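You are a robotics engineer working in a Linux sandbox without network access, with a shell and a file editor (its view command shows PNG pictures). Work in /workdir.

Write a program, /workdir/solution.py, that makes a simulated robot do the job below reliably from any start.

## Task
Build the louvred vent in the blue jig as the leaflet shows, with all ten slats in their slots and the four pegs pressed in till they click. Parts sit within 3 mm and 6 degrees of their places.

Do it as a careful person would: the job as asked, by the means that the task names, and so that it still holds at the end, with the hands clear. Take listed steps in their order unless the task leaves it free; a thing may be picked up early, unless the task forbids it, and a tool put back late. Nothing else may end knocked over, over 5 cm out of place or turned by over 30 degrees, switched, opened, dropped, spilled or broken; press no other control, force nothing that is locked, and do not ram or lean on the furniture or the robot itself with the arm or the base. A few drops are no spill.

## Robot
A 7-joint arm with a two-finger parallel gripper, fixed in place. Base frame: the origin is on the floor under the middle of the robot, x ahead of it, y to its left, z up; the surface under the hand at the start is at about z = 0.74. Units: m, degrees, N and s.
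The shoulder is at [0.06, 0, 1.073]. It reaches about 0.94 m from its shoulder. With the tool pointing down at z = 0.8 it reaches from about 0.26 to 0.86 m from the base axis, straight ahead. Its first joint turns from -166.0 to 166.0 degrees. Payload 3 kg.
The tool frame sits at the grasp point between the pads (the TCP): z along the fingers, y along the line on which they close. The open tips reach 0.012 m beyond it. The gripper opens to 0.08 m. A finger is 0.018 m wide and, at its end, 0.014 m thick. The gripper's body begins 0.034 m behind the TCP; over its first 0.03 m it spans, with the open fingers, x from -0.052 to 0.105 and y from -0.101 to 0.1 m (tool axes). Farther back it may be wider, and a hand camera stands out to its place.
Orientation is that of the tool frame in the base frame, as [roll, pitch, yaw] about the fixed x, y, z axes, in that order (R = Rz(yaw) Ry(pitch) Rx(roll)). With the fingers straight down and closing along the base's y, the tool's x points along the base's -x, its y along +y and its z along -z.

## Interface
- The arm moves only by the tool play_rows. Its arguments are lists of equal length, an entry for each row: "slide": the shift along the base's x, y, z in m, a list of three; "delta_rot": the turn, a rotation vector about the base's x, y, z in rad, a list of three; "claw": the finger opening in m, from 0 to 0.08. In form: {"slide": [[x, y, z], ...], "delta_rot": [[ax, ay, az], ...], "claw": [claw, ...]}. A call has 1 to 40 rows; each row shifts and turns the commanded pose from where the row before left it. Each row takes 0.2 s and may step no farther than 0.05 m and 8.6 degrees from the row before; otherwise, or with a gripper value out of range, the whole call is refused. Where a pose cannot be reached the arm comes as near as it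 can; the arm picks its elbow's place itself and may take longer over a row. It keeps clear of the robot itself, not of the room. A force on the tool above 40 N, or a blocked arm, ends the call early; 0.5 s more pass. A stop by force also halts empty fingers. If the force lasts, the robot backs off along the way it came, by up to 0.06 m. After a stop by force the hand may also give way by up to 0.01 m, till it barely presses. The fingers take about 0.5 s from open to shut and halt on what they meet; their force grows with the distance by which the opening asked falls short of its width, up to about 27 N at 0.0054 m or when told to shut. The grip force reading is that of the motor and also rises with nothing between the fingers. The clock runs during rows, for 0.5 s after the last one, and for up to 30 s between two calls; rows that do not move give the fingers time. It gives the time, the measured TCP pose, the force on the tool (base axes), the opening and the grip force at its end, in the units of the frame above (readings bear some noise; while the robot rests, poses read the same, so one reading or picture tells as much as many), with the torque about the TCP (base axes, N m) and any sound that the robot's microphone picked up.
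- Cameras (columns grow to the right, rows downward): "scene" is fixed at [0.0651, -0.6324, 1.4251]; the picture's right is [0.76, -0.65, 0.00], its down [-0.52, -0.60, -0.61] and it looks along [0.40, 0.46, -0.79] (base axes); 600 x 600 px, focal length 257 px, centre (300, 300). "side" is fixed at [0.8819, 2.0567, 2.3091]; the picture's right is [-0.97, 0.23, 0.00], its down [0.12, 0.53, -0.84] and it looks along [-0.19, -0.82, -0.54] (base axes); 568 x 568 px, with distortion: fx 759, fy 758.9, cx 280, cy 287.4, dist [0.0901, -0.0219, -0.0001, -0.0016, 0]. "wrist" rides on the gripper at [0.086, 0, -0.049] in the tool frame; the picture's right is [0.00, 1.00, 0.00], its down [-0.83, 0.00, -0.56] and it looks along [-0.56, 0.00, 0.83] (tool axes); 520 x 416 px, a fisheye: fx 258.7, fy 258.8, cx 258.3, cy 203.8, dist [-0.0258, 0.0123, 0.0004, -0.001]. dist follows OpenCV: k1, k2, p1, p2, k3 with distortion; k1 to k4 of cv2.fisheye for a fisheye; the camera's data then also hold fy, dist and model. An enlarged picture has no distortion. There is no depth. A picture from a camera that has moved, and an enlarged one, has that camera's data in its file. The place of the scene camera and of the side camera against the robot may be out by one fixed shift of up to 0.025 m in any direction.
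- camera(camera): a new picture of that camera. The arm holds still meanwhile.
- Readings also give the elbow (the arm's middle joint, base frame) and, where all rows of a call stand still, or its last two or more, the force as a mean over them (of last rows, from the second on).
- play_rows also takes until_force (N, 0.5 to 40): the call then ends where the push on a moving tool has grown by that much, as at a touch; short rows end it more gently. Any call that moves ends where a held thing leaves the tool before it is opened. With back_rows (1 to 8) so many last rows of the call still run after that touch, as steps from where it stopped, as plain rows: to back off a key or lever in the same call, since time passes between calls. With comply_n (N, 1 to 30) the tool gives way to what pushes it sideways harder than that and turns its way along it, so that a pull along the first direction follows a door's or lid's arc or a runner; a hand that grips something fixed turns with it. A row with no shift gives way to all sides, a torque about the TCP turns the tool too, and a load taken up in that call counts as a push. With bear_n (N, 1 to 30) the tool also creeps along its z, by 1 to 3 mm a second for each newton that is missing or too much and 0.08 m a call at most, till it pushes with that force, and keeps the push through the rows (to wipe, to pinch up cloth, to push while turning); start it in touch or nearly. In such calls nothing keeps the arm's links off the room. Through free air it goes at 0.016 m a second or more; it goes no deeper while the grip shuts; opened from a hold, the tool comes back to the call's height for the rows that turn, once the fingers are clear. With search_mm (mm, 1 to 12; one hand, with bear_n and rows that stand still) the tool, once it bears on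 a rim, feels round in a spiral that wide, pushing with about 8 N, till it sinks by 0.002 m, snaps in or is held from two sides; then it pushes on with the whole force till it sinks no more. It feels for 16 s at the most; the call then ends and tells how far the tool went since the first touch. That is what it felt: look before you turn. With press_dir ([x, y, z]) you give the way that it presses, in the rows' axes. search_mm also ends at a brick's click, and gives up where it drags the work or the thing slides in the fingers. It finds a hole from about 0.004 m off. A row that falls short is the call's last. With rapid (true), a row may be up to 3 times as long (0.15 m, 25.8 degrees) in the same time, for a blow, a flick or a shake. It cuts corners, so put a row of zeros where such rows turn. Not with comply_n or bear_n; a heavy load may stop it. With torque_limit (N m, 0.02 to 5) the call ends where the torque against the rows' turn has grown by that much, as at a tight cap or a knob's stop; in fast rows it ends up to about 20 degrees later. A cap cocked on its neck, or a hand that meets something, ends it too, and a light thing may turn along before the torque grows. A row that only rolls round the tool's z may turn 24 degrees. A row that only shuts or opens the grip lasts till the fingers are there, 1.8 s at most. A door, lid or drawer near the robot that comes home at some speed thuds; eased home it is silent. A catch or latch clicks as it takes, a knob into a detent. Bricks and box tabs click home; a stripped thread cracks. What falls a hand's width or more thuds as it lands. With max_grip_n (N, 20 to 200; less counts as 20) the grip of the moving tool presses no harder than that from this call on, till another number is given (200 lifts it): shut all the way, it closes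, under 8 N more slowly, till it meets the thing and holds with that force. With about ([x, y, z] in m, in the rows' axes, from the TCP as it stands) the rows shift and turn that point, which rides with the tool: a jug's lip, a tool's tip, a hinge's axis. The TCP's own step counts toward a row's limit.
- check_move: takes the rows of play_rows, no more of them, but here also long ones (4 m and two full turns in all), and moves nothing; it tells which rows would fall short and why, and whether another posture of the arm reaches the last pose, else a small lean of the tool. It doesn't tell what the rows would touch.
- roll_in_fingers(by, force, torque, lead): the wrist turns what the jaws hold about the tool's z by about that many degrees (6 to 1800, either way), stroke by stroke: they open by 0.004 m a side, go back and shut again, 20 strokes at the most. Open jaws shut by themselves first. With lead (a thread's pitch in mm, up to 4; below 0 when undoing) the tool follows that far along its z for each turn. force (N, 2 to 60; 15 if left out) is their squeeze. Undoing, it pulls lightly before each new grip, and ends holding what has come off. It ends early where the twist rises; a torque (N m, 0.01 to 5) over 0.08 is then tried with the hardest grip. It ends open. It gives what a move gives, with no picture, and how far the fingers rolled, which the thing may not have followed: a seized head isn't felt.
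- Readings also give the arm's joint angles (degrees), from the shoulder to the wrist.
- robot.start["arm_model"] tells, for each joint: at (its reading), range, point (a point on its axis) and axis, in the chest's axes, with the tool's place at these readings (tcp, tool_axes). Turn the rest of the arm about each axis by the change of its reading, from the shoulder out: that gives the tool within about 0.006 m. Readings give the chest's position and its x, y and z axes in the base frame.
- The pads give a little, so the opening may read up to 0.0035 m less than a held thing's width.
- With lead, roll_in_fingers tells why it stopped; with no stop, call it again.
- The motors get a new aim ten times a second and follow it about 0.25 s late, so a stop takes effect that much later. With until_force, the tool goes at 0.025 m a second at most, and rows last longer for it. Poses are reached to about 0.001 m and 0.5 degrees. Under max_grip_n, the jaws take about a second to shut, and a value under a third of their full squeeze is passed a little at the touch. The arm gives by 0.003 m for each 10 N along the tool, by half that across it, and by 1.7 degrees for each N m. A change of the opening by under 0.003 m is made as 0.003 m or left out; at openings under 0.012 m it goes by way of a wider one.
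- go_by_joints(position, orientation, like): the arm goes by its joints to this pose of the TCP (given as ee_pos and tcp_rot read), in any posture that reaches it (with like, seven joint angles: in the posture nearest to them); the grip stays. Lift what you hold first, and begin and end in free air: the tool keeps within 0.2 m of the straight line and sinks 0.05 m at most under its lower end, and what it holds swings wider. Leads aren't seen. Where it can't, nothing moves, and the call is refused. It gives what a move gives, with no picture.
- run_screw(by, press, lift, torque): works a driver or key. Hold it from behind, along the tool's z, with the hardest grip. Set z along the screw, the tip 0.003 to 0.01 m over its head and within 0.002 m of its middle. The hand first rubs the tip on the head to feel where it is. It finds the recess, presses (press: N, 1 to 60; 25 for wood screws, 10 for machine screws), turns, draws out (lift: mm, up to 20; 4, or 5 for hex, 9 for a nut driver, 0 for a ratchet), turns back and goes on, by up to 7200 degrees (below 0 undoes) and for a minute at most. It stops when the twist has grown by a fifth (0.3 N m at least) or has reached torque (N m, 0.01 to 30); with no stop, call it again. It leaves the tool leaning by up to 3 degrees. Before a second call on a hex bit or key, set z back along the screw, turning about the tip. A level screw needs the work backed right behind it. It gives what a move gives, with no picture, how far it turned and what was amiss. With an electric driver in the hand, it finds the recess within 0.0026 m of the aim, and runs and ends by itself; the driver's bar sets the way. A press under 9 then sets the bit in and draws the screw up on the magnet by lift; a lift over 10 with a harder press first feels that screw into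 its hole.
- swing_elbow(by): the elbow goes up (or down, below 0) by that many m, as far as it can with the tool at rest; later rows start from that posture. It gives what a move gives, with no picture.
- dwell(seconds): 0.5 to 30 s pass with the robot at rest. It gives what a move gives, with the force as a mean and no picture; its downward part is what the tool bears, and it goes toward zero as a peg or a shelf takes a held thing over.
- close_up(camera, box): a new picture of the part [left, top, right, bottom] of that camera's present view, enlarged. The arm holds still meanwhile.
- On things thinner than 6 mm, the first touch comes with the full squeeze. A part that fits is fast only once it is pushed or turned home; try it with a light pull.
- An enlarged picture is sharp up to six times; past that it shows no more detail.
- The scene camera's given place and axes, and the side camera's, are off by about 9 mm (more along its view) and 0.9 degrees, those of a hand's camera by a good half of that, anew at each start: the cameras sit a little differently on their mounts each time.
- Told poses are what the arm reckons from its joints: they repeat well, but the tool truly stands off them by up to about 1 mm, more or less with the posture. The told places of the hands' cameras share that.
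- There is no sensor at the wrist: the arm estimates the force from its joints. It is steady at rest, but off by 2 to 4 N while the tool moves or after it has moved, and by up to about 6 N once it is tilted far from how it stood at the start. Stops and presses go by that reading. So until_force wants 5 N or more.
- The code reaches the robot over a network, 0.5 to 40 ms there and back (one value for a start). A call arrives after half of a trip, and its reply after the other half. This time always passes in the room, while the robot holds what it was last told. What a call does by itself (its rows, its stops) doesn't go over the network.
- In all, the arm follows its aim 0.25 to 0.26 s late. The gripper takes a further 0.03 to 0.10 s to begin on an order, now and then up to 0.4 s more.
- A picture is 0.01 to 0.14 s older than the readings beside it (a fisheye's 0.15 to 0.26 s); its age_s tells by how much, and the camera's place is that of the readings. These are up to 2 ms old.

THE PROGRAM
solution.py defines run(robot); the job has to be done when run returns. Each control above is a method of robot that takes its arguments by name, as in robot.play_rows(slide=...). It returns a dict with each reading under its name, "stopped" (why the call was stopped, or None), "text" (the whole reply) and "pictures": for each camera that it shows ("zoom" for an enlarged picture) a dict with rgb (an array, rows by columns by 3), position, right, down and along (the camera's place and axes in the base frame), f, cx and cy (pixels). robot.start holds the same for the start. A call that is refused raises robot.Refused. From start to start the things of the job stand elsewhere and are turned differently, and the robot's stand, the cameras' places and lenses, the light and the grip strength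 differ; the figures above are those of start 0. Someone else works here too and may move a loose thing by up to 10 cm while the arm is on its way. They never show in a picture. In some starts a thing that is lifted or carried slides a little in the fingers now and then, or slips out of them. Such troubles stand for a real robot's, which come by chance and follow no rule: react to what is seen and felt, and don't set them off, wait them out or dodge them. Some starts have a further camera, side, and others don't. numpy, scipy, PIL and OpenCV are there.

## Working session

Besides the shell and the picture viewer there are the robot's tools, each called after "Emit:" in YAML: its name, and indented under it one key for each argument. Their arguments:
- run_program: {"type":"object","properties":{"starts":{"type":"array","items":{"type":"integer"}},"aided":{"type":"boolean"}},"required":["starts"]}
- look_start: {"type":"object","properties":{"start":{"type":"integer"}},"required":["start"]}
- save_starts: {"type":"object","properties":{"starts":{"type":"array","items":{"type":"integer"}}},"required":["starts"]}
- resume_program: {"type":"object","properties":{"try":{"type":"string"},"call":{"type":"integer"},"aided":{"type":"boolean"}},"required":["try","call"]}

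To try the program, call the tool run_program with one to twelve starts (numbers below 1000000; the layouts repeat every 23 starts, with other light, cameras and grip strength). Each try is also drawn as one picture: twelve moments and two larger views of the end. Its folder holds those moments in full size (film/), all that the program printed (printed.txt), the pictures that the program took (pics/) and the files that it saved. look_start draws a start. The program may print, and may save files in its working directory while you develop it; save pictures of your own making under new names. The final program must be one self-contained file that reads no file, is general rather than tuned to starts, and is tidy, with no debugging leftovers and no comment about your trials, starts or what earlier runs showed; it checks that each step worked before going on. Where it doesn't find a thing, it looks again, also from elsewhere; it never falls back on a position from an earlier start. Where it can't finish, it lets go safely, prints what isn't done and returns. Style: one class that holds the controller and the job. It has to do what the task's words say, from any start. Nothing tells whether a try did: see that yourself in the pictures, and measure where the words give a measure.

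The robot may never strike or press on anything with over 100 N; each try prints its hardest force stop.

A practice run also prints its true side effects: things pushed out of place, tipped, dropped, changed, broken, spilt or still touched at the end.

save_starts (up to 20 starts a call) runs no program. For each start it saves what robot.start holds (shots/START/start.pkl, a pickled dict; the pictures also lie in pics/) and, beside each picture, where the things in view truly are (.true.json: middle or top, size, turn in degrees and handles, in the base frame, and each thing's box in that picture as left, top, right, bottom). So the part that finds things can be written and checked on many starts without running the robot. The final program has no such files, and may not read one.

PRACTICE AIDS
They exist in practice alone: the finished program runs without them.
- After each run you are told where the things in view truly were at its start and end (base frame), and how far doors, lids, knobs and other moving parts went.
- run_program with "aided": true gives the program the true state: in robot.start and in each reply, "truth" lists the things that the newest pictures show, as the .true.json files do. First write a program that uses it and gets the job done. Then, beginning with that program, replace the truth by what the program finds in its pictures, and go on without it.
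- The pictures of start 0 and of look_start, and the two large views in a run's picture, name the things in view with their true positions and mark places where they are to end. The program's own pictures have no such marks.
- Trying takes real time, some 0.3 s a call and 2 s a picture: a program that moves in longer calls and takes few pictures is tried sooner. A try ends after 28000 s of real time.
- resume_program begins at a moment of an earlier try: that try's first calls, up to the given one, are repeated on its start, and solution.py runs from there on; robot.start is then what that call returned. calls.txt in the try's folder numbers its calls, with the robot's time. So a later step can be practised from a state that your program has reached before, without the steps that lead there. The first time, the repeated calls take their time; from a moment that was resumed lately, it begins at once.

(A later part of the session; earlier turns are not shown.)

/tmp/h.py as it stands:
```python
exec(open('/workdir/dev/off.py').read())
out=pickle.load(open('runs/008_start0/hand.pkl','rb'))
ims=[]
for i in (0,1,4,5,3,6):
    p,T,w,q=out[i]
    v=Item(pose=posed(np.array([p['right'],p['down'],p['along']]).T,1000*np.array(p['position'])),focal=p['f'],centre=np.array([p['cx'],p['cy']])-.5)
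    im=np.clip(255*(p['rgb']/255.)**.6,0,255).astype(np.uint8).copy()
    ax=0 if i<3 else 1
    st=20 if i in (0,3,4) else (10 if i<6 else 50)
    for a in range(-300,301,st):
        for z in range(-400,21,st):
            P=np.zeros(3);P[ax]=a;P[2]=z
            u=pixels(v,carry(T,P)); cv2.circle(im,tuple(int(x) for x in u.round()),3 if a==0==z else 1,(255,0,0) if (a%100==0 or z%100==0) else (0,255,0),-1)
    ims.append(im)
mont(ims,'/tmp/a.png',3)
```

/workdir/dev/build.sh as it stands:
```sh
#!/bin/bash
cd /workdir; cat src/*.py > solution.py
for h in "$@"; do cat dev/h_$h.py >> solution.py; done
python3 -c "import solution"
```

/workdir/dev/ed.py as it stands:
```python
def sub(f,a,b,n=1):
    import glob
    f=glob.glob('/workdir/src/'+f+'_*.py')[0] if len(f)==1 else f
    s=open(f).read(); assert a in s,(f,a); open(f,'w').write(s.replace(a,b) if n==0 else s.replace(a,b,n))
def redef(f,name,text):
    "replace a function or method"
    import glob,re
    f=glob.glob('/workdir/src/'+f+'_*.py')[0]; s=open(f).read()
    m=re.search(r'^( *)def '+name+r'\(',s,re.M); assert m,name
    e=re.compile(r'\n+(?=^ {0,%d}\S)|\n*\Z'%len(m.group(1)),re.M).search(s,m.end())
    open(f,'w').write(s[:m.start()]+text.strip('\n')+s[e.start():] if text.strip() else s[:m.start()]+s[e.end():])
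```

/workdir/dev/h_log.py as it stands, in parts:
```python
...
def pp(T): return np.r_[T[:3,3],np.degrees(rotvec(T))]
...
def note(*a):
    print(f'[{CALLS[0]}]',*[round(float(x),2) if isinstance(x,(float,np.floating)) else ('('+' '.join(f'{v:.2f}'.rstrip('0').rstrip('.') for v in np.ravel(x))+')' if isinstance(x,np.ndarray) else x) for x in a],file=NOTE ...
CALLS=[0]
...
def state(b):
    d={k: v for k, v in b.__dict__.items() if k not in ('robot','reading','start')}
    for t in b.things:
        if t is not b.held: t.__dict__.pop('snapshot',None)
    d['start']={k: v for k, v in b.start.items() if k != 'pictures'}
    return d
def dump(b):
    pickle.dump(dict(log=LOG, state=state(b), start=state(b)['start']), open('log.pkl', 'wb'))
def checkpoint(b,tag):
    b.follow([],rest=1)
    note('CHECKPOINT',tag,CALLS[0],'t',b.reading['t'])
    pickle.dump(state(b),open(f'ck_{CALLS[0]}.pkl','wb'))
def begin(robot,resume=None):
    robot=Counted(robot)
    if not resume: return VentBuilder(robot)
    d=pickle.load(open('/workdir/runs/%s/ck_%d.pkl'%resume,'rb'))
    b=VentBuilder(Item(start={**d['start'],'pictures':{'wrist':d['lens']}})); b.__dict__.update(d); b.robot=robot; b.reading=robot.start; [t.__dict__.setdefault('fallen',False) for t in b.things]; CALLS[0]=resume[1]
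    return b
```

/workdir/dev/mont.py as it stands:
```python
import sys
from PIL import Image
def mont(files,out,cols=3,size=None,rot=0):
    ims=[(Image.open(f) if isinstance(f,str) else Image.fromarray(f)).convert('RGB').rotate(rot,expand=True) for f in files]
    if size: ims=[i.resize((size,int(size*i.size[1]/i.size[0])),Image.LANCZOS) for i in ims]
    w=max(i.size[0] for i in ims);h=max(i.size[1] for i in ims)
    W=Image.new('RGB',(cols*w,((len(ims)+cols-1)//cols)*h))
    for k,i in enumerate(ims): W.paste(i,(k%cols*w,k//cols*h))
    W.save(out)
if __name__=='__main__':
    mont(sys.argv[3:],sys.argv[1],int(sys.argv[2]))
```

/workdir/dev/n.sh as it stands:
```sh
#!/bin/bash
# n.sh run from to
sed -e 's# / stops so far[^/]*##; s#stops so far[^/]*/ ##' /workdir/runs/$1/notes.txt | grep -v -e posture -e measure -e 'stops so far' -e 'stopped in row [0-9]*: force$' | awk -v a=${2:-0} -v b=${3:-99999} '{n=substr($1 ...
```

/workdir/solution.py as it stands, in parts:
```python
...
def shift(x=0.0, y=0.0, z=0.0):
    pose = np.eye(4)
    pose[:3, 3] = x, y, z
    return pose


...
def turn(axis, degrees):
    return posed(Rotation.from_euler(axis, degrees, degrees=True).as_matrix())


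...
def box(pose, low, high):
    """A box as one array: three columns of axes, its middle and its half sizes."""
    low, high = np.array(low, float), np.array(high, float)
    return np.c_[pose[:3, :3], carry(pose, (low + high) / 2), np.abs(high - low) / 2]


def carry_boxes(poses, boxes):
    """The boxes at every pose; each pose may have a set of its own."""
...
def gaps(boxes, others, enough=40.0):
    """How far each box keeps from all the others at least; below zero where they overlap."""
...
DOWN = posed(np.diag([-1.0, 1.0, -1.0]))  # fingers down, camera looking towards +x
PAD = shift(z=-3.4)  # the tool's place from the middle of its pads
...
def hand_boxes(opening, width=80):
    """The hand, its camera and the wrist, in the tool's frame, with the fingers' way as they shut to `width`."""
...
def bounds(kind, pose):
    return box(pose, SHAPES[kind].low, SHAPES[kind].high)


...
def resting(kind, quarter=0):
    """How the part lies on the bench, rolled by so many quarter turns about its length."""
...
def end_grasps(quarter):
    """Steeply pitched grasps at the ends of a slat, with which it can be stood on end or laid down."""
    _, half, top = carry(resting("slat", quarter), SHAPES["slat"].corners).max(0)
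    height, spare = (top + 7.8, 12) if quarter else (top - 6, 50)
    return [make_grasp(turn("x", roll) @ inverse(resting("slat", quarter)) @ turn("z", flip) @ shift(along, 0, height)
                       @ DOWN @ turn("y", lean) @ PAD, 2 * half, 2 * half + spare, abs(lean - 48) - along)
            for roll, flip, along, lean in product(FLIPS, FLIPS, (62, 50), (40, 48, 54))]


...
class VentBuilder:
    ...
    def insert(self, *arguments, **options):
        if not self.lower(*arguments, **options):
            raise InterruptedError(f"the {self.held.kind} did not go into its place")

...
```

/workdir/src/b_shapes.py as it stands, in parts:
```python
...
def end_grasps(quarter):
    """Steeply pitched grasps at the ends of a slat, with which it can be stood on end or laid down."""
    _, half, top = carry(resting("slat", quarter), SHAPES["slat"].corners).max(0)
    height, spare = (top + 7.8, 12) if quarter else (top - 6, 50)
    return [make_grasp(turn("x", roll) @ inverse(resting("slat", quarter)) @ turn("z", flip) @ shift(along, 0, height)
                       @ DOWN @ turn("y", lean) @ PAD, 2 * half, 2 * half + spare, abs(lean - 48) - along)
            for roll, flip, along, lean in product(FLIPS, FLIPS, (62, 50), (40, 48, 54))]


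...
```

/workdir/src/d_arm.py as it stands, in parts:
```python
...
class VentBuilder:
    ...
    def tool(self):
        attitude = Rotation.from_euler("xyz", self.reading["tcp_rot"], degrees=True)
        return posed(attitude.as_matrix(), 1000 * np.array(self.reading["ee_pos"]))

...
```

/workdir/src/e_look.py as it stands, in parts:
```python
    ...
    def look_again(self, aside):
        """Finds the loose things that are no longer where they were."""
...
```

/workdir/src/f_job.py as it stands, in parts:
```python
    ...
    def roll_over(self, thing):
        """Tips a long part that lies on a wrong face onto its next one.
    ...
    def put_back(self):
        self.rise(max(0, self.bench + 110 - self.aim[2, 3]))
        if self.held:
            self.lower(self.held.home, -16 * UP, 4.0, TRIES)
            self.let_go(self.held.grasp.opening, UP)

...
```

```bash
cd /workdir && cat dev/off.py dev/plansim.py | head -120; ls runs | tail -20; nproc
```

```text
import sys,glob,pickle,time,os,json
sys.path.insert(0,'/workdir/dev')
from mont import mont
exec(''.join(open(f).read() for f in sorted(glob.glob('/workdir/src/*.py'))))
np.set_printoptions(precision=2, suppress=True, linewidth=200)
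class Run:
    def __init__(s,name):
        s.dir='/workdir/runs/'+name
        d=pickle.load(open(s.dir+'/log.pkl','rb')); s.d=d; s.log=d['log']; s.files=sorted(glob.glob(s.dir+'/pics/*_zoom.png'),key=lambda f:int(os.path.basename(f).split('_')[0]))
        st=dict(d['start']); st['pictures']=pickle.load(open('/workdir/shots/0/start.pkl','rb'))['pictures']
        s.b=VentBuilder(Item(start=st)); s.b.__dict__.update({k:v for k,v in d['state'].items() if v is not None})
    def rgb(s,i): return cv2.imread(s.files[i])[...,::-1].copy()
    def view(s,i):
        s.b.reading=s.log[i]['reading']
        return s.b.make_view({**s.log[i]['shot'],'rgb':s.rgb(i)})
def draw(view,items,gain=1.3,k=2):
    im=cv2.resize(np.clip(view.image*gain,0,255).astype(np.uint8),None,fx=k,fy=k,interpolation=cv2.INTER_CUBIC)
    for shape,pose in items:
        shape=SHAPES.get(shape,shape) if isinstance(shape,str) else shape
        for outline,col in ((False,(0,255,255)),(True,(0,255,0))):
            if not outline and not len(shape.creases): continue
            for u in model_edges(view,shape,pose,outline)[1]:
                cv2.circle(im,tuple(int(v) for v in np.round(((u+.5)*k-.5)*16)),9*k,col,-1,cv2.LINE_AA,4)
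    return im
def pp(T): return np.r_[T[:3,3],np.degrees(rotvec(T))]
def note(*a): print(*a)
def show(run,idx,cols=4,size=420,out='/tmp/a.png',over=True):
    r=run if isinstance(run,Run) else Run(run); ims=[]
    for i in idx:
        v=r.view(i); L=r.log[i]
        items=[(t.kind,t.pose) for t in L['things'] if t.kind not in('rack','leaflet')] if over else []
        im=draw(v,items,k=1); cv2.putText(im,str(i),(5,25),0,.8,(255,255,255),2); ims.append(im)
    if out: mont(ims,out,cols,size)
    return ims
exec(open('/workdir/dev/worlds.py').read())
for name,b in worlds([int(a) for a in sys.argv[1:]]):
    t0=time.time(); out=[]; J=b.jig
    def rel(T,kind): T=inverse(J)@T@inverse(resting(kind)); return '(%d,%d,%d)'%(*T[:2,3],bearing(T[:3,0]))
    def aside(t,plans,later):
        p=b.plan_move(t,plans,later); out.append(f"{k}:{t.kind}{rel(t.pose,t.kind)}->"+(f"{rel(p.target,t.kind)}w{p.grasp.width:.0f}{'' if p.grasp.lifts else 'drag'}" if p else 'X'))
        if p: t.pose=p.target
        return p
    b.move_aside=aside
    both=lambda T:[T,T@turn('z',180)]
    steps=[('far stile',[J@shift(0,80)]),('near stile',[J@shift(0,-80)])]+[('rail',both(J@shift(x*168)@turn('z',90))) for x in (-1,1)]
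    steps+=[('slat',both(J@shift(x,0,20)@turn('z',90)@turn('x',40)@shift(0,-.5,16.2)@turn('x',-10)@shift(z=18))) for x in SLOT_X]
    steps+=[('strip',both(J@shift(0,y*80,40))) for y in (-1,1)]+[('peg',[J@shift(x*168,y*80,75)@turn('z',a) for a in range(0,360,15)]) for x in (-1,1) for y in (-1,1)]
    for k,(kind,targets) in enumerate(steps):
        if k in (0,1,2,4,14): b.make_room()
        t=min(b.loose(kind),key=lambda t:apart(t.pose,targets[0])[0]); ob=b.obstacles(t)
        plans=b.deliveries(grasps(kind),targets,ob); p=b.best_plan(t,plans,ob)
        if not p and aside(t,plans,ob): p=b.best_plan(t,plans,ob)
        if not p: out.append(f'FAIL {k} {kind} {len(plans)}')
        t.pose=targets[0]@shift(z={'slat':0,'peg':-23}.get(kind,0)); t.built=True
        if kind=='slat': t.pose=b.slot(k-4)
    print(name,round(time.time()-t0),*out)
016_start6
016_start8
016_start9
017_start0
017_start2
017_start9
018_start9
019_start1
019_start11
019_start12
019_start3
019_start5
019_start7
020_start11
021_start13
021_start14
021_start15
021_start16
021_start3
021_start7
2
```

```bash
cd /workdir && cat > /tmp/e1.py <<'EOF'
import sys; sys.path.insert(0,'/workdir/dev')
from ed import *
sub('b','turn("z", flip) @ shift(-along, 0, height)\n                       @ DOWN @ turn("y", -lean) @ PAD','turn("z", flip) @ shift(along, 0, height)\n                       @ DOWN @ turn("y", lean) @ PAD')
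EOF
python3 /tmp/e1.py; bash dev/build.sh log t; cat > /tmp/t1.py <<'EOF'
import sys; sys.path.insert(0,'/workdir')
from solution import *
for q in (0,1):
    for g in end_grasps(q)[:12]:
        T=resting('slat',q)@g.pose
        b=carry_boxes([T],[g.boxes])
        bench=[box(np.eye(4),(-2000,-2000,-400),(2000,2000,0))]
        print(q,T[:3,3],T[:3,2],T[:3,0],gaps(b,bench).min().round(1),gaps(carry_boxes([g.pose],[hand_boxes(g.opening)]),[bounds('slat',np.eye(4))]).min().round(1),g.width,g.opening)
EOF
python3 /tmp/t1.py
```

```text
0 [64.19  0.   44.6 ] [-0.64  0.   -0.77] [-0.77  0.    0.64] 29.6 24.8 6.0 56
0 [64.53  0.   44.28] [-0.74  0.   -0.67] [-0.67  0.    0.74] 29.6 24.1 6.0 56
0 [64.75  0.   44.  ] [-0.81  0.   -0.59] [-0.59  0.    0.81] 26.6 23.8 6.0 56
0 [52.19  0.   44.6 ] [-0.64  0.   -0.77] [-0.77  0.    0.64] 29.6 17.1 6.0 56
0 [52.53  0.   44.28] [-0.74  0.   -0.67] [-0.67  0.    0.74] 29.6 15.2 6.0 56
0 [52.75  0.   44.  ] [-0.81  0.   -0.59] [-0.59  0.    0.81] 26.6 14.1 6.0 56
0 [-64.19   0.    44.6 ] [ 0.64 -0.   -0.77] [ 0.77 -0.    0.64] 29.6 24.8 6.0 56
0 [-64.53   0.    44.28] [ 0.74 -0.   -0.67] [ 0.67 -0.    0.74] 29.6 24.1 6.0 56
0 [-64.75   0.    44.  ] [ 0.81 -0.   -0.59] [ 0.59 -0.    0.81] 26.6 23.8 6.0 56
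0 [-52.19   0.    44.6 ] [ 0.64 -0.   -0.77] [ 0.77 -0.    0.64] 29.6 17.1 6.0 56
0 [-52.53   0.    44.28] [ 0.74 -0.   -0.67] [ 0.67 -0.    0.74] 29.6 15.2 6.0 56
0 [-52.75   0.    44.  ] [ 0.81 -0.   -0.59] [ 0.59 -0.    0.81] 26.6 14.1 6.0 56
1 [64.19  0.   16.4 ] [-0.64  0.   -0.77] [-0.77  0.    0.64] 1.4 6.0 36.0 48
1 [64.53  0.   16.08] [-0.74  0.   -0.67] [-0.67  0.    0.74] 1.4 6.0 36.0 48
1 [64.75  0.   15.8 ] [-0.81  0.   -0.59] [-0.59  0.    0.81] -1.6 6.0 36.0 48
1 [52.19  0.   16.4 ] [-0.64  0.   -0.77] [-0.77  0.    0.64] 1.4 6.0 36.0 48
1 [52.53  0.   16.08] [-0.74  0.   -0.67] [-0.67  0.    0.74] 1.4 6.0 36.0 48
1 [52.75  0.   15.8 ] [-0.81  0.   -0.59] [-0.59  0.    0.81] -1.6 6.0 36.0 48
1 [-64.19   0.    16.4 ] [ 0.64 -0.   -0.77] [ 0.77 -0.    0.64] 1.4 6.0 36.0 48
1 [-64.53   0.    16.08] [ 0.74 -0.   -0.67] [ 0.67 -0.    0.74] 1.4 6.0 36.0 48
1 [-64.75   0.    15.8 ] [ 0.81 -0.   -0.59] [ 0.59 -0.    0.81] -1.6 6.0 36.0 48
1 [-52.19   0.    16.4 ] [ 0.64 -0.   -0.77] [ 0.77 -0.    0.64] 1.4 6.0 36.0 48
1 [-52.53   0.    16.08] [ 0.74 -0.   -0.67] [ 0.67 -0.    0.74] 1.4 6.0 36.0 48
1 [-52.75   0.    15.8 ] [ 0.81 -0.   -0.59] [ 0.59 -0.    0.81] -1.6 6.0 36.0 48
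```

```bash
cd /workdir && python3 - <<'EOF'
import sys; sys.path.insert(0,'/workdir/dev')
from ed import *
sub('b','(62, 50), (40, 48, 54))','(62, 50), (36, 42, 48))')
EOF
cat dev/worlds.py; timeout 550 python3 dev/plansim.py 0 1 2 3 5 7 9 11 12 2>&1 | cut -c1-400
```

```text
exec(open('/workdir/dev/off.py').read())
def worlds(only=None):
    f='/workdir/dev/worlds.pkl'
    if not os.path.exists(f):
        W={}
        for s,d in [(0,'010_start0')]+[(s,f'016_start{s}') for s in (2,4,6,8,9,10)]:
            ck=min(glob.glob('/workdir/runs/'+d+'/ck_*.pkl'),key=lambda f:int(f.split('_')[-1][:-4])); W[s]=pickle.load(open(ck,'rb'))
        for s in (1,3,5,7,11,12):
            r=Run(f'009_start{s}'); b=r.b
            views=[r.view(i) for i in range(len(r.log)-10,len(r.log))]
            b.fixtures = [box(b.jig, c.min(0), c.max(0)) for c in SHAPES["jig"].solids]; b.find_leaflet(views); b.take_stock(views)
            W[s]={k:v for k,v in b.__dict__.items() if k not in('robot','reading','start')}; W[s]['start']=r.d['start']
        pickle.dump(W,open(f,'wb'))
    W=pickle.load(open(f,'rb'))
    for s in sorted(W):
        if only and s not in only: continue
        d=W[s]; b=VentBuilder(Item(start={**d['start'],'pictures':{'wrist':d['lens']}})); b.__dict__.update(d); b.held=None; yield s,b
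def rel(b,T,kind): T=inverse(b.jig)@T@inverse(resting(kind)); return '(%d,%d,%d)'%(*T[:2,3],bearing(T[:3,0]))
def plan_picture(b,name):
    im=np.full((330,660,3),255,np.uint8); J=inverse(b.jig)
    P=lambda p:(carry(J,p)[...,:2]*(.5,-.5)+(330,200)).astype(np.int32)
    for o in b.obstacles()[1:]:
        c=np.array([o[:,3]+o[:,:3]@(o[:,4]*s) for s in product((1,-1),repeat=3)])
        cv2.polylines(im,[cv2.convexHull(P(c))],True,(255,0,0) if abs(o[:,4].max()-30)<.1 else (0,0,0),1)
    for t in b.loose('peg'): cv2.circle(im,tuple(int(v) for v in P(carry(t.pose,(0,0,8)))),4,(255,0,0),-1)
    for r in (260,860): cv2.polylines(im,[P(ring(0,0,740,r,200))],True,(0,160,255),1)
    cv2.putText(im,str(name),(5,25),0,.8,(0,0,0),2); return im
0 7 0:peg(372,199,-43)->(316,255,-73)w60 0:peg(-308,177,101)->(-323,191,-18)w16 0:peg(-413,211,-65)->(-428,196,-155)w16 0:peg(342,95,-2)->(306,-39,-92)w60
1 5 0:peg(-452,3,-24)->(-452,23,-24)w16 0:peg(270,-8,-77)->(289,-13,42)w16 2:rail(-453,195,177)->(-442,157,87)w38
2 5 0:peg(206,-138,157)->(196,-156,7)w8 0:peg(-121,162,-142)->(-111,179,157)w16 0:peg(547,-37,-105)->(547,-37,-135)w16
3 5 0:peg(-138,245,-167)->(-166,217,-167)w60 0:peg(-390,201,109)->(-408,191,-160)w16 0:peg(285,66,-173)->(285,66,-53)w16
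5 5 0:peg(-453,197,-2)->(-453,217,-32)w16 0:peg(-223,107,169)->(-513,107,169)w16 0:peg(223,18,-57)->(187,154,2)w8
7 5 0:peg(-227,-141,-42)->(-337,-141,-102)w16 0:peg(173,126,145)->(209,261,145)w16
9 4 0:peg(-160,143,2)->(90,288,-27)w16 0:strip(-18,-140,178)->(58,-160,178)w30
11 11 0:peg(408,235,-31)->(234,282,-61)w60 0:peg(-333,185,162)->(-333,185,12)w16 0:peg(-405,89,-21)->(-457,119,-81)w60 0:peg(262,-23,-95)->X 1:peg(262,-23,-95)->(282,-23,-65)w16
12 6 0:peg(312,180,55)->(326,195,145)w16 0:peg(82,318,-60)->(82,318,-30)w16 0:peg(-170,-122,-27)->(-350,189,2)w60 0:strip(9,-179,3)->(67,-194,-6)w30
```

```bash
cd /workdir && bash dev/build.sh log t; rm -f notes.txt
```

```text
(no output)
```

Emit:
run_program:
  starts: [3,7,14,16]
  aided: true

```text
start 3: the program ran to its end; ended at 1204 s after 736 calls; force stops 0; side effects: none; picture: runs/022_start3/film.png
truly, at the start (base frame, m): near louvre stile middle [0.332, 0.466, 0.76], turned 45.0 degrees; dovetailed rail middle [0.232, 0.614, 0.76], turned 49.0 degrees; cover strip middle [0.373, 0.168, 0.746], turned -38.0 degrees; louvre slat middle [0.094, 0.467, 0.77], turned -137.0 degrees; louvre slat middle [0.118, 0.489, 0.77], turned -137.0 degrees; louvre slat middle [0.142, 0.512, 0.77], turned -135.0 degrees; louvre slat middle [0.166, 0.535, 0.77], turned -138.0 degrees; louvre slat middle [0.19, 0.557, 0.77], turned -137.0 degrees; far louvre stile middle [0.834, 0.286, 0.76], turned -46.0 degrees; dovetailed rail middle [0.854, -0.007, 0.76], turned 49.0 degrees; cover strip middle [0.611, 0.385, 0.746], turned -44.0 degrees; louvre slat middle [0.666, -0.103, 0.77], turned -135.0 degrees; louvre slat middle [0.694, -0.084, 0.77], turned -135.0 degrees; louvre slat middle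 [0.721, -0.065, 0.77], turned -135.0 degrees; louvre slat middle [0.748, -0.047, 0.77], turned -135.0 degrees; louvre slat middle [0.775, -0.028, 0.77], turned -135.0 degrees
truly, at the end (base frame, m): near louvre stile middle [0.442, 0.216, 0.769], turned -45.0 degrees; dovetailed rail middle [0.38, 0.391, 0.769], turned -45.0 degrees; cover strip middle [0.443, 0.216, 0.795], turned -45.0 degrees; louvre slat middle [0.588, 0.183, 0.769], turned 135.0 degrees; louvre slat middle [0.469, 0.302, 0.769], turned 135.0 degrees; louvre slat middle [0.449, 0.322, 0.769], turned 135.0 degrees; louvre slat middle [0.429, 0.341, 0.769], turned 135.0 degrees; louvre slat middle [0.409, 0.361, 0.769], turned 135.0 degrees; far louvre stile middle [0.556, 0.329, 0.769], turned -45.0 degrees; dovetailed rail middle [0.618, 0.153, 0.769], turned -45.0 degrees; cover strip middle [0.556, 0.329, 0.795], turned -45.0 degrees; louvre slat middle [0.569, 0.204, 0.769], turned 135.0 degrees; louvre slat middle [0.548, 0.223, 0.769], turned 135.0 degrees; louvre slat middle [0.488, 0.282, 0.769], turned 135.0 degrees; louvre slat middle [0.509, 0.263, 0.769], turned 135.0 degrees; louvre slat middle [0.528, 0.242, 0.769], turned 135.0 degrees
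The vent is built.

start 7: the program ran to its end; ended at 1208 s after 731 calls; force stops 0; side effects: none; picture: runs/022_start7/film.png
truly, at the start (base frame, m): near louvre stile middle [0.47, 0.162, 0.76], turned 180.0 degrees; dovetailed rail middle [0.657, 0.338, 0.76], turned -179.0 degrees; cover strip middle [0.287, -0.135, 0.746], turned -94.0 degrees; louvre slat middle [0.345, 0.354, 0.77], turned 90.0 degrees; louvre slat middle [0.374, 0.338, 0.77], turned 90.0 degrees; louvre slat middle [0.403, 0.321, 0.77], turned 90.0 degrees; louvre slat middle [0.431, 0.305, 0.77], turned 90.0 degrees; louvre slat middle [0.46, 0.289, 0.77], turned 90.0 degrees; far louvre stile middle [0.47, -0.382, 0.76], turned 0.0 degrees; dovetailed rail middle [0.553, -0.572, 0.76], turned -100.0 degrees; cover strip middle [0.657, -0.086, 0.746], turned -94.0 degrees; louvre slat middle [0.277, -0.497, 0.77], turned 0.0 degrees; louvre slat middle [0.309, -0.504, 0.77], turned 0.0 degrees; louvre slat middle [0.341, -0.51, 0.77], turned 0.0 degrees; louvre slat middle [0.374, -0.517, 0.77], turned 0.0 degrees; louvre slat middle [0.406, -0.523, 0.77], turned 0.0 degrees
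truly, at the end (base frame, m): near louvre stile middle [0.365, -0.11, 0.769], turned -90.0 degrees; dovetailed rail middle [0.446, 0.058, 0.769], turned -90.0 degrees; cover strip middle [0.365, -0.109, 0.795], turned -90.0 degrees; louvre slat middle [0.445, -0.235, 0.769], turned 90.0 degrees; louvre slat middle [0.445, -0.067, 0.769], turned 90.0 degrees; louvre slat middle [0.445, -0.039, 0.769], turned 90.0 degrees; louvre slat middle [0.445, -0.011, 0.769], turned 90.0 degrees; louvre slat middle [0.445, 0.017, 0.769], turned 90.0 degrees; far louvre stile middle [0.525, -0.11, 0.769], turned -90.0 degrees; dovetailed rail middle [0.445, -0.278, 0.769], turned -90.0 degrees; cover strip middle [0.526, -0.11, 0.795], turned 90.0 degrees; louvre slat middle [0.445, -0.207, 0.769], turned 90.0 degrees; louvre slat middle [0.445, -0.179, 0.769], turned 90.0 degrees; louvre slat middle [0.445, -0.123, 0.769], turned 90.0 degrees; louvre slat middle [0.445, -0.095, 0.769], turned 90.0 degrees; louvre slat middle [0.445, -0.151, 0.769], turned 90.0 degrees
The vent is built.

start 14: the program ran to its end; ended at 1530 s after 875 calls; force stops 0; side effects: none; picture: runs/022_start14/film.png
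truly, at the start (base frame, m): near louvre stile middle [0.52, 0.212, 0.76], turned 180.0 degrees; dovetailed rail middle [0.536, 0.388, 0.76], turned 8.0 degrees; cover strip middle [0.33, -0.02, 0.746], turned -91.0 degrees; louvre slat middle [0.308, 0.359, 0.77], turned 178.0 degrees; louvre slat middle [0.341, 0.357, 0.77], turned 178.0 degrees; louvre slat middle [0.374, 0.354, 0.77], turned 180.0 degrees; louvre slat middle [0.407, 0.352, 0.77], turned 178.0 degrees; louvre slat middle [0.439, 0.35, 0.77], turned 178.0 degrees; far louvre stile middle [0.505, -0.326, 0.76], turned 1.0 degrees; dovetailed rail middle [0.551, -0.497, 0.76], turned -3.0 degrees; cover strip middle [0.666, -0.083, 0.746], turned -88.0 degrees; louvre slat middle [0.314, -0.477, 0.77], turned -175.0 degrees; louvre slat middle [0.347, -0.474, 0.77], turned -175.0 degrees; louvre slat middle [0.38, -0.471, 0.77], turned -175.0 degrees; louvre slat middle [0.413, -0.468, 0.77], turned -175.0 degrees; louvre slat middle [0.445, -0.465, 0.77], turned -175.0 degrees
truly, at the end (base frame, m): near louvre stile middle [0.415, -0.06, 0.769], turned -90.0 degrees; dovetailed rail middle [0.496, 0.108, 0.769], turned -90.0 degrees; cover strip middle [0.576, -0.06, 0.795], turned -90.0 degrees; louvre slat middle [0.495, -0.185, 0.769], turned 90.0 degrees; louvre slat middle [0.495, -0.017, 0.769], turned 90.0 degrees; louvre slat middle [0.495, 0.011, 0.769], turned 90.0 degrees; louvre slat middle [0.495, 0.039, 0.769], turned 90.0 degrees; louvre slat middle [0.494, 0.067, 0.769], turned 90.0 degrees; far louvre stile middle [0.575, -0.06, 0.769], turned -90.0 degrees; dovetailed rail middle [0.496, -0.228, 0.769], turned -90.0 degrees; cover strip middle [0.416, -0.059, 0.795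], turned 90.0 degrees; louvre slat middle [0.495, -0.157, 0.769], turned 90.0 degrees; louvre slat middle [0.496, -0.129, 0.769], turned 90.0 degrees; louvre slat middle [0.495, -0.101, 0.769], turned 90.0 degrees; louvre slat middle [0.495, -0.073, 0.769], turned 90.0 degrees; louvre slat middle [0.495, -0.045, 0.769], turned 90.0 degrees
Setback: the peg slipped out of the fingers.
Setback: the peg slipped out of the fingers.
The vent is built.

start 16: the program ran to its end; ended at 738 s after 388 calls; force stops 0; side effects: none; picture: runs/022_start16/film.png
truly, at the start (base frame, m): near louvre stile middle [0.47, 0.062, 0.76], turned 180.0 degrees; dovetailed rail middle [0.499, 0.226, 0.76], turned -4.0 degrees; cover strip middle [0.285, -0.211, 0.746], turned -91.0 degrees; louvre slat middle [0.293, 0.174, 0.77], turned 178.0 degrees; louvre slat middle [0.326, 0.172, 0.77], turned 178.0 degrees; louvre slat middle [0.359, 0.171, 0.77], turned 180.0 degrees; louvre slat middle [0.392, 0.169, 0.77], turned 177.0 degrees; louvre slat middle [0.425, 0.168, 0.77], turned 178.0 degrees; far louvre stile middle [0.47, -0.482, 0.76], turned 0.0 degrees; dovetailed rail middle [0.508, -0.659, 0.76], turned 0.0 degrees; cover strip middle [0.618, -0.202, 0.746], turned -78.0 degrees; louvre slat middle [0.277, -0.628, 0.77], turned 180.0 degrees; louvre slat middle [0.31, -0.627, 0.77], turned 180.0 degrees; louvre slat middle [0.343, -0.625, 0.77], turned 180.0 degrees; louvre slat middle [0.376, -0.624, 0.77], turned 180.0 degrees; louvre slat middle [0.409, -0.622, 0.77], turned 180.0 degrees
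truly, at the end (base frame, m): near louvre stile middle [0.365, -0.209, 0.769], turned -90.0 degrees; dovetailed rail middle [0.54, 0.267, 0.758], turned 169.0 degrees; cover strip middle [0.285, -0.211, 0.746], turned -91.0 degrees; louvre slat middle [0.293, 0.174, 0.77], turned 178.0 degrees; louvre slat middle [0.326, 0.172, 0.77], turned 178.0 degrees; louvre slat middle [0.359, 0.171, 0.77], turned 180.0 degrees; louvre slat middle [0.392, 0.169, 0.77], turned 177.0 degrees; louvre slat middle [0.425, 0.168, 0.77], turned 178.0 degrees; far louvre stile middle [0.525, -0.21, 0.769], turned -90.0 degrees; dovetailed rail middle [0.508, -0.659, 0.76], turned 0.0 degrees; cover strip middle [0.618, -0.202, 0.746], turned -78.0 degrees; louvre slat middle [0.277, -0.628, 0.77], turned 180.0 degrees; louvre slat middle [0.31, -0.627, 0.77], turned 180.0 degrees; louvre slat middle [0.343, -0.625, 0.77], turned 180.0 degrees; louvre slat middle [0.376, -0.624, 0.77], turned 180.0 degrees; louvre slat middle [0.409, -0.622, 0.77], turned 180.0 degrees
Setback: the rail slipped out of the fingers.
Setback: the rail does not lie where it was put.
Setback: the rail does not lie where it was put.
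Stopped, because dev limit. Not done: left rail, right rail, slat 1, slat 2, slat 3, slat 4, slat 5, slat 6, slat 7, slat 8, slat 9, slat 10, near cover strip, far cover strip, peg 1, peg 2, peg 3, peg 4.
```

```bash
cd /workdir; bash dev/n.sh 022_start16 130 400 | grep -v drift | cut -c1-150 | head -70
```

```text
[133]   in hand 39 (0 -0 0) 0.71 0.71
[133]   true far stile (0.04 0.3 0.2) 0 (40)
[138]   down (0 0) 0.32 (0.32 0.32) [0.0, -2.3, 1.0] [0.02, -0.17, -0.11]
[143]   placed 40 0.97 (0.19 -0.07 0.32 -0.01 -0.04 0.19) (0.24 0.71 0.44)
[144] CHECKPOINT far stile 144 t 283.9
[149] stile near stile [('near stile', array([0.62, 0.25]))]
[153] pick near stile 44 share 0.95 0.95 (-0.05 -0.19 0 -0 0 0.07) 46 (0 0 30 0 0 180)
[162]   grip 30.0 (0.01 -0.29 0.25 0.29 0 -0.19) [1.1, -0.7, 1.0]
[167]   in hand 46 (0 -0 0) 0.76 0.76
[167]   true near stile (-0.68 -0.2 -0.14) 0 (41)
[172]   down (0 0) -0.01 (-0.01 -0.01) [-2.4, -1.5, 1.5] [-0.1, -0.43, -0.13]
[178]   placed 47 0.99 (-0.63 -0.16 0.15 0 0 -0.01) (0.63 0.19 0.16)
[179] CHECKPOINT near stile 179 t 344.3
[181] pick rail 48 share 0.97 0.97 (-0.59 0.22 -0 -0 -0 0.01) 52 (0 0 29.7 0 0 0)
[190]   grip 36.0 (-0.07 -0.06 -0.46 0.09 -0.4 -0.02) [-1.3, -3.0, 4.0]
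[194] SETBACK the rail slipped out of the fingers
[195] CHECKPOINT setback 195 t 366.8
[219] still there? slat 0.58 1.02
[219] still there? slat 0.53 0.11
[226] inspect rail 60 (0.82 0.5 0.56 0.46) (-434.08 59.69 9.3 15.09 119.61 119.7) 1
[226] roll over rail 1 (-467.8 89.28 -8.77 0.01 0.01 165.65)
[228] pick rail 63 share 0.92 0.92 (-0.25 0 0.19 0 -0.1 0) 62 (35 20 19.85 -90 0 0)
[237]   grip 39.3 (0.02 -0.48 0.08 -0.2 0.1 -0.22) [-2.1, -0.2, 0.2]
[242]   in hand 65 (0 -0 0) 0.84 0.84
[242]   true rail (-0.19 0.76 0.48) 90 (36)
[247]   down (0, 0) 0.1 (0.17 0.17) [-2.4, -1.1, 2.4] [0.2, -0.36, 0.0]
[263] inspect rail 66 (0.25 0.21 0.22 0.19) (-475.76 43.91 -15.88 -8.92 -0.46 164.33) 0
[263] SETBACK the rail does not lie where it was put
[264] CHECKPOINT setback 264 t 491.4
[288] still there? slat 0.59 0.83
[288] still there? slat 0.49 0.19
[288] still there? slat 0.49 0.04
[288] still there? slat 0.55 1.54
[295] inspect rail 79 (0.83 0.51 0.55 0.47) (-475.06 60.45 9.68 13.18 121.06 120.24) 1
[301] inspect slat 82 (0.51 0.37 0.3 0.13 0.1 0.39) (-382.27 -84.96 31.98 1.62 -14.17 -3) 0
[308] inspect slat 85 (0.61 0.47 0.47 0.25 0.4 0.49) (-379.33 -52.41 20.79 -0.09 -6.4 177.23) 0
[314] inspect slat 88 (0.56 0.37 0.29 0.09 0.12 0.64) (-380.9 -85.15 20.98 -176.33 4.16 -0.63) 2
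[314] roll over rail 1 (-484.91 93.97 -8.76 0.01 0.01 167.49)
[316] pick rail 91 share 0.79 0.79 (-0.32 0 0.6 0 -0.04 0) 62 (0 20 19.85 -90 0 0)
[324]   grip 39.3 (-0.2 -0.54 -0.12 0 0.1 -0.23) [-2.9, -1.4, 2.2]
[329]   in hand 93 (0 -0 0) 0.85 0.85
[329]   true rail (-0.59 0.69 0.68) 90 (37)
[332]   down (0, 0) -0.1 (-0.07 -0.07) [-0.7, -1.7, 2.6] [0.21, -0.26, -0.11]
[348] inspect rail 94 (0.38 0.76 0.35 0.43) (-497.17 60.14 9.33 17.87 118.32 117.63) 1
[348] roll over rail 1 (-477.14 93.24 -8.77 0.01 0.01 162.74)
[350] pick rail 97 share 0.77 0.77 (-0.29 0 0.2 0 -0.05 0) 62 (0 20 19.85 -90 0 0)
[359]   grip 39.3 (0.68 0.01 -0.52 0 0 0.01) [-2.0, -2.3, 2.5]
[364]   in hand 99 (0 -0 0) 0.85 0.85
[364]   true rail (-1.27 1.14 0.58) 90 (36)
[369]   down (0, 0) -0.2 (-0.2 -0.2) [-2.5, -2.7, 4.9] [0.03, -0.36, 0.1]
[385] inspect rail 100 (0.24 0.27 0.2 0.18) (-490.24 38.32 4.7 14.02 115.49 120.11) 1
[385] SETBACK the rail does not lie where it was put
[386] CHECKPOINT setback 386 t 736.1
```

```bash
cd /workdir && grep -n -e SETBACK -e 'CHECKPOINT' runs/022_start14/notes.txt | cut -c1-80 | tail -9; a=$(grep SETBACK runs/022_start14/notes.txt | head -1 | sed 's/\[\([0-9]*\)\].*/\1/'); bash dev/n.sh 022_start14 $((a-15)) $((a+140)) | grep -v drift | cut -c1-150 | head -70
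```

```text
215:[586] CHECKPOINT slat 10 586 t 1008.9
224:[616] CHECKPOINT near cover strip 616 t 1062.0
240:[672] CHECKPOINT far cover strip 672 t 1147.2
245:[686] SETBACK the peg slipped out of the fingers
246:[687] CHECKPOINT setback 687 t 1171.4
260:[751] CHECKPOINT peg 1 751 t 1306.5
272:[794] CHECKPOINT peg 2 794 t 1382.1
283:[832] CHECKPOINT peg 3 832 t 1454.0
294:[873] CHECKPOINT peg 4 873 t 1526.6
[54] pick peg 24 share 0.99 0.99 (-0.04 0.02 -0.42 2.13 0 -0.22) 30 (-9.96 0 7.16 -136.87 -0 116.9)
[63]   grip 14.8 (0.68 0.41 -0.66 0.18 -0.2 0.11) [-1.2, 0.8, 1.2]
[68] SETBACK the peg slipped out of the fingers
[69] CHECKPOINT setback 69 t 145.0
[91] still there? slat 0.56 0.06
[91] still there? slat 0.5 0.11
[91] still there? slat 0.6 0.27
[98] inspect peg 36 (0.75 0.31) (389.48 207.33 -0.65 -119.86 -11.37 133.68) 0
[98] move aside peg (-198.6 233.94 -0.85 0.47 84 -0.52) (-58.6 233.94 -0.83 0.47 84 -0.52)
[100] pick peg 39 share 0.84 0.84 (0.06 1.01 0.56 0.11 0 -0.01) 72 (-6.46 0 -13.32 -64.84 -64.84 72.01)
[109]   grip 58.3 (-1.02 0.33 -0.05 0.1 -0.21 -0.11) [-1.5, 0.7, 0.3]
[114]   in hand 41 (0 -0 0) 0.84 0.84
[118]   down (0, 0) -0.22 (-0.2 -0.2) [-1.9, -0.1, 1.8] [0.07, -0.29, 0.03]
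[121]    travel -2.04
[123] move aside peg (484.83 11.75 -0.85 -34.18 78.92 37.96) (520.11 -28.04 -0.87 31.53 79.69 -35.01)
[123]    travel -2.04
[125] pick peg 43 share 0.86 0.86 (0.03 0.01 0.27 0.56 0 -0.06) 14 (-7.96 0 -11.16 0 -84 0)
[134]   grip 6.5 (-0.23 0.17 0.19 -0.1 0.2 0.3) [0.0, -0.5, 0.2]
[139]   in hand 45 (-0.4 -0 0) 0.98 0.85
[144]   down (0, 0) -0.29 (-0.31 -0.31) [-1.6, 0.3, 4.4] [-0.01, -0.22, -0.04]
[149] move aside peg (-236.97 159.37 -0.85 99.7 33.39 -110.73) (-466.97 159.37 -0.82 99.7 33.4 -110.73)
[152] pick peg 47 share 0.89 0.89 (-0.03 -0.5 -0.33 0.39 -0 -0.04) 20 (-9.45 0 -19.01 0 -84 0)
[160]   grip 6.5 (0.35 -0.39 0.12 -0.09 -0.1 0.18) [-1.6, 2.0, -0.2]
[165]   in hand 49 (-0.4 0.4 0) 1.35 1.31
[170]   down (0, 0) 0.08 (0.08 0.08) [-2.9, 0.2, 4.9] [-0.13, -0.27, -0.07]
[175] move aside strip (-40.28 -165.11 -8.8 -0 -0 179.04) (73.6 259.9 -8.78 0 -0.01 179.04)
[179] pick strip 52 share 1.0 1.0 (-0.25 -0.32 0 0 -0 -0.05) 46 (0 0 15 -37.42 0 176.07)
[187]   grip 29.5 (0.17 -0.07 0.07 0.08 -0.1 0.02) [-2.0, -0.2, 2.1]
[190]    travel -6.0
[192]   in hand 54 (0 -0.4 0) 0.95 0.93
[192]   true strip (-0.26 -0.16 -0.23) 0 (13)
[195]   down (0, 0) 0.11 (0.11 0.11) [-0.3, 0.0, 3.8] [-0.09, -0.07, 0.13]
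[204] stile near stile [('near stile', array([0.23, 0.68])), ('far stile', array([0.37, 0.23]))]
[208] stile far stile [('near stile', array([0.21, 0.44])), ('far stile', array([0.7 , 0.21]))]
```

```bash
cd /workdir; sed -n 245,260p runs/022_start16/calls.txt | cut -c1-260; grep -n -A14 '^\[247\]' runs/022_start16/notes.txt | cut -c1-200 | head -20; ls runs/022_start16 runs/022_start16/film
```

```text
245 457.6 s play_rows
246 458.5 s play_rows
247 460.2 s play_rows
248 462.8 s play_rows
249 464.1 s play_rows
250 465.4 s play_rows
251 466.7 s play_rows
252 468.0 s play_rows
253 469.4 s play_rows
254 470.7 s play_rows
255 472.2 s play_rows
256 473.9 s play_rows
257 476.3 s go_by_joints
258 482.1 s play_rows
259 482.1 s close_up
260 486.9 s play_rows
75:[247]   down (0, 0) 0.1 (0.17 0.17) [-2.4, -1.1, 2.4] [0.2, -0.36, 0.0]
76-[256] posture (98.6 27.1 -60.3 141.6 -42.7 7.8 11.1) (41.26 14.67 -3.74 136.74 -77 26 32.76)
77-[263] inspect rail 66 (0.25 0.21 0.22 0.19) (-475.76 43.91 -15.88 -8.92 -0.46 164.33) 0
78-[263] SETBACK the rail does not lie where it was put
79-[264] CHECKPOINT setback 264 t 491.4
80-[267]    drift (-41 28 -30 84 15 67 -8) (-65 25 -0 85 -0 65 0)
81-[268] posture (-41.3 28.2 -29.8 84 15 66.7 -8.3) (-64.76 25.28 -0 84.56 -0 65.15 0.06)
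82-[274]    drift (-29 -25 28 138 10 80 -10) (2 -22 -0 138 0 79 0)
83-[275] posture (-29.2 -25.3 27.9 137.9 9.7 80.2 -9.6) (1.71 -22.25 -0.01 138.17 0.02 79.07 0.07)
84-[288] still there? slat 0.59 0.83
85-[288] still there? slat 0.49 0.19
86-[288] still there? slat 0.49 0.04
87-[288] still there? slat 0.55 1.54
88-[289]    drift (-3 11 30 128 -8 44 -106) (27 9 -0 128 0 43 -112)
89-[290] posture (-3 10.6 30.2 127.5 -8.1 43.6 -106.5) (26.9 9.19 -0 127.63 0 43.17 -112.32)
runs/022_start16:
calls.txt
ck_144.pkl
ck_179.pkl
ck_195.pkl
ck_264.pkl
ck_386.pkl
ck_51.pkl
film
film.png
log.pkl
notes.txt
pics
printed.txt
solution.py

runs/022_start16/film:
00_0s.png
01_26s.png
02_59s.png
03_96s.png
04_128s.png
05_171s.png
06_240s.png
07_301s.png
08_382s.png
09_476s.png
10_613s.png
11_738s.png
```

```bash
cd /workdir && cat > dev/h_s.py <<'EOF'

def snap(b,tag=''):
    r=b.robot._r.camera(camera='wrist'); CALLS[0]+=1
    tr=r.get('truth'); tr=tr if isinstance(tr,list) else tr['things'] if tr else []
    near=sorted(tr,key=lambda x:np.linalg.norm(1000*np.array(x['centre'])-b.tool[:3,3]))[:1]
    note('snap',tag,b.width,pp(b.tool@DOWN),b.reading['force'],[(x['name'],np.round(1000*np.array(x['centre'])),x['tilt'],x['foot_top_z']) for x in near])
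def run(robot):
    b = begin(robot,('022_start16',195))
    try:
        b.put_back(); b.opening=80.; b.look_again(0); checkpoint(b,'looked')
        f=b.follow; on=[0]; lo=b.lower
        def follow(*a,**k):
            r=f(*a,**k)
            if on[0]: snap(b)
            return r
        def lower(*a,**k):
            r=lo(*a,**k); on[0]=1; return r
        b.follow=follow; b.lower=lower
        b.review=lambda t:None
        b.roll_over([t for t in b.things if t.fallen][0])
    finally: dump(b)
EOF
bash dev/build.sh log s; rm -f notes.txt
```

```text
(no output)
```

Emit:
resume_program:
  try: "022_start16"
  call: 195
  aided: true

```text
start 16: the program crashed; ended at 477 s after 71 calls; force stops 0; side effects: none; picture: runs/023_start16/film.png
truly, at the start (base frame, m): near louvre stile middle [0.47, 0.062, 0.76], turned 180.0 degrees; dovetailed rail middle [0.499, 0.226, 0.76], turned -4.0 degrees; cover strip middle [0.285, -0.211, 0.746], turned -91.0 degrees; louvre slat middle [0.293, 0.174, 0.77], turned 178.0 degrees; louvre slat middle [0.326, 0.172, 0.77], turned 178.0 degrees; louvre slat middle [0.359, 0.171, 0.77], turned 180.0 degrees; louvre slat middle [0.392, 0.169, 0.77], turned 177.0 degrees; louvre slat middle [0.425, 0.168, 0.77], turned 178.0 degrees; far louvre stile middle [0.47, -0.482, 0.76], turned 0.0 degrees; dovetailed rail middle [0.508, -0.659, 0.76], turned 0.0 degrees; cover strip middle [0.618, -0.202, 0.746], turned -78.0 degrees; louvre slat middle [0.277, -0.628, 0.77], turned 180.0 degrees; louvre slat middle [0.31, -0.627, 0.77], turned 180.0 degrees; louvre slat middle [0.343, -0.625, 0.77], turned 180.0 degrees; louvre slat middle [0.376, -0.624, 0.77], turned 180.0 degrees; louvre slat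 middle [0.409, -0.622, 0.77], turned 180.0 degrees
truly, at the end (base frame, m): near louvre stile middle [0.365, -0.209, 0.769], turned -90.0 degrees; dovetailed rail middle [0.534, 0.259, 0.758], turned 166.0 degrees; cover strip middle [0.285, -0.211, 0.746], turned -91.0 degrees; louvre slat middle [0.293, 0.174, 0.77], turned 178.0 degrees; louvre slat middle [0.326, 0.172, 0.77], turned 178.0 degrees; louvre slat middle [0.359, 0.171, 0.77], turned 180.0 degrees; louvre slat middle [0.392, 0.169, 0.77], turned 177.0 degrees; louvre slat middle [0.425, 0.168, 0.77], turned 178.0 degrees; far louvre stile middle [0.525, -0.21, 0.769], turned -90.0 degrees; dovetailed rail middle [0.508, -0.659, 0.76], turned 0.0 degrees; cover strip middle [0.618, -0.202, 0.746], turned -78.0 degrees; louvre slat middle [0.277, -0.628, 0.77], turned 180.0 degrees; louvre slat middle [0.31, -0.627, 0.77], turned 180.0 degrees; louvre slat middle [0.343, -0.625, 0.77], turned 180.0 degrees; louvre slat middle [0.376, -0.624, 0.77], turned 180.0 degrees; louvre slat middle [0.409, -0.622, 0.77], turned 180.0 degrees
Traceback (most recent call last):
  File "solution.py", line 1821, in run
    finally: dump(b)
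             ~~~~^^^
  File "solution.py", line 1790, in dump
    pickle.dump(dict(log=LOG, state=state(b), start=state(b)['start']), open('log.pkl', 'wb'))
    ~~~~~~~~~~~^^^^^^^^^^^^^^^^^^^^^^^^^^^^^^^^^^^^^^^^^^^^^^^^^^^^^^^^^^^^^^^^^^^^^^^^^^^^^^^
AttributeError: Can't get local object 'run.<locals>.follow'
```

```bash
cd /workdir && sed -i "s/if k not in ('robot','reading','start')}/if k not in ('robot','reading','start') and not callable(v)}/" dev/h_log.py; grep -e snap -e CHECK runs/023_start16/notes.txt | cut -c1-220; ls runs/023_start16/pics | grep wrist.png; python3 - <<'EOF'
import sys,glob,cv2
sys.path.insert(0,'/workdir/dev')
from mont import mont
fs=sorted(glob.glob('/workdir/runs/023_start16/pics/*wrist.png'))
mont([cv2.imread(f)[...,::-1].copy() for f in fs[-9:-1]],'/tmp/a.png',4,420)
EOF
```

```text
[227] CHECKPOINT looked 227 t 432.5
[250] snap  39.3 (521.5 298.6 782.9 -28.92 -22.34 73.36) [-2.9, 1.8, -0.8] [('dovetailed rail', array([523., 262., 765.]), 56, [0.739, 0.792])]
[252] snap  43.5 (517.9 299.3 783.8 -28.92 -22.34 73.36) [-1.0, 2.4, 1.4] [('dovetailed rail', array([522., 262., 765.]), 56, [0.739, 0.791])]
[254] snap  47.4 (513.5 299.4 784.7 -28.93 -22.31 73.26) [-1.5, 3.6, 1.1] [('dovetailed rail', array([522., 262., 765.]), 55, [0.739, 0.791])]
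[256] snap  51.6 (509.7 300.8 786 -29 -22.4 73.35) [-1.2, 1.9, -1.5] [('dovetailed rail', array([521., 262., 765.]), 54, [0.739, 0.791])]
[258] snap  55.5 (504.9 302.1 786.1 -29.01 -22.37 73.25) [-2.5, 1.9, 0.7] [('dovetailed rail', array([534., 259., 758.]), 90, [0.74, 0.776])]
[260] snap  59.4 (500.5 303.8 786.2 -29 -22.4 73.35) [0.0, 1.9, -0.1] [('dovetailed rail', array([534., 259., 758.]), 90, [0.74, 0.776])]
[262] snap  63.6 (496.6 305.1 786.1 -29.01 -22.37 73.25) [-1.4, 2.5, 0.4] [('dovetailed rail', array([534., 259., 758.]), 90, [0.74, 0.776])]
[264] snap  63.6 (483.3 308.1 805.8 -29.01 -22.37 73.25) [-1.3, 1.3, 1.0] [('dovetailed rail', array([534., 259., 758.]), 90, [0.74, 0.776])]
[266] snap  63.6 (482.7 307.9 860.9 -28.93 -22.31 73.26) [-3.1, 1.4, 0.8] [('dovetailed rail', array([534., 259., 758.]), 90, [0.74, 0.776])]
287_wrist.png
289_wrist.png
291_wrist.png
293_wrist.png
295_wrist.png
297_wrist.png
299_wrist.png
302_wrist.png
304_wrist.png
```

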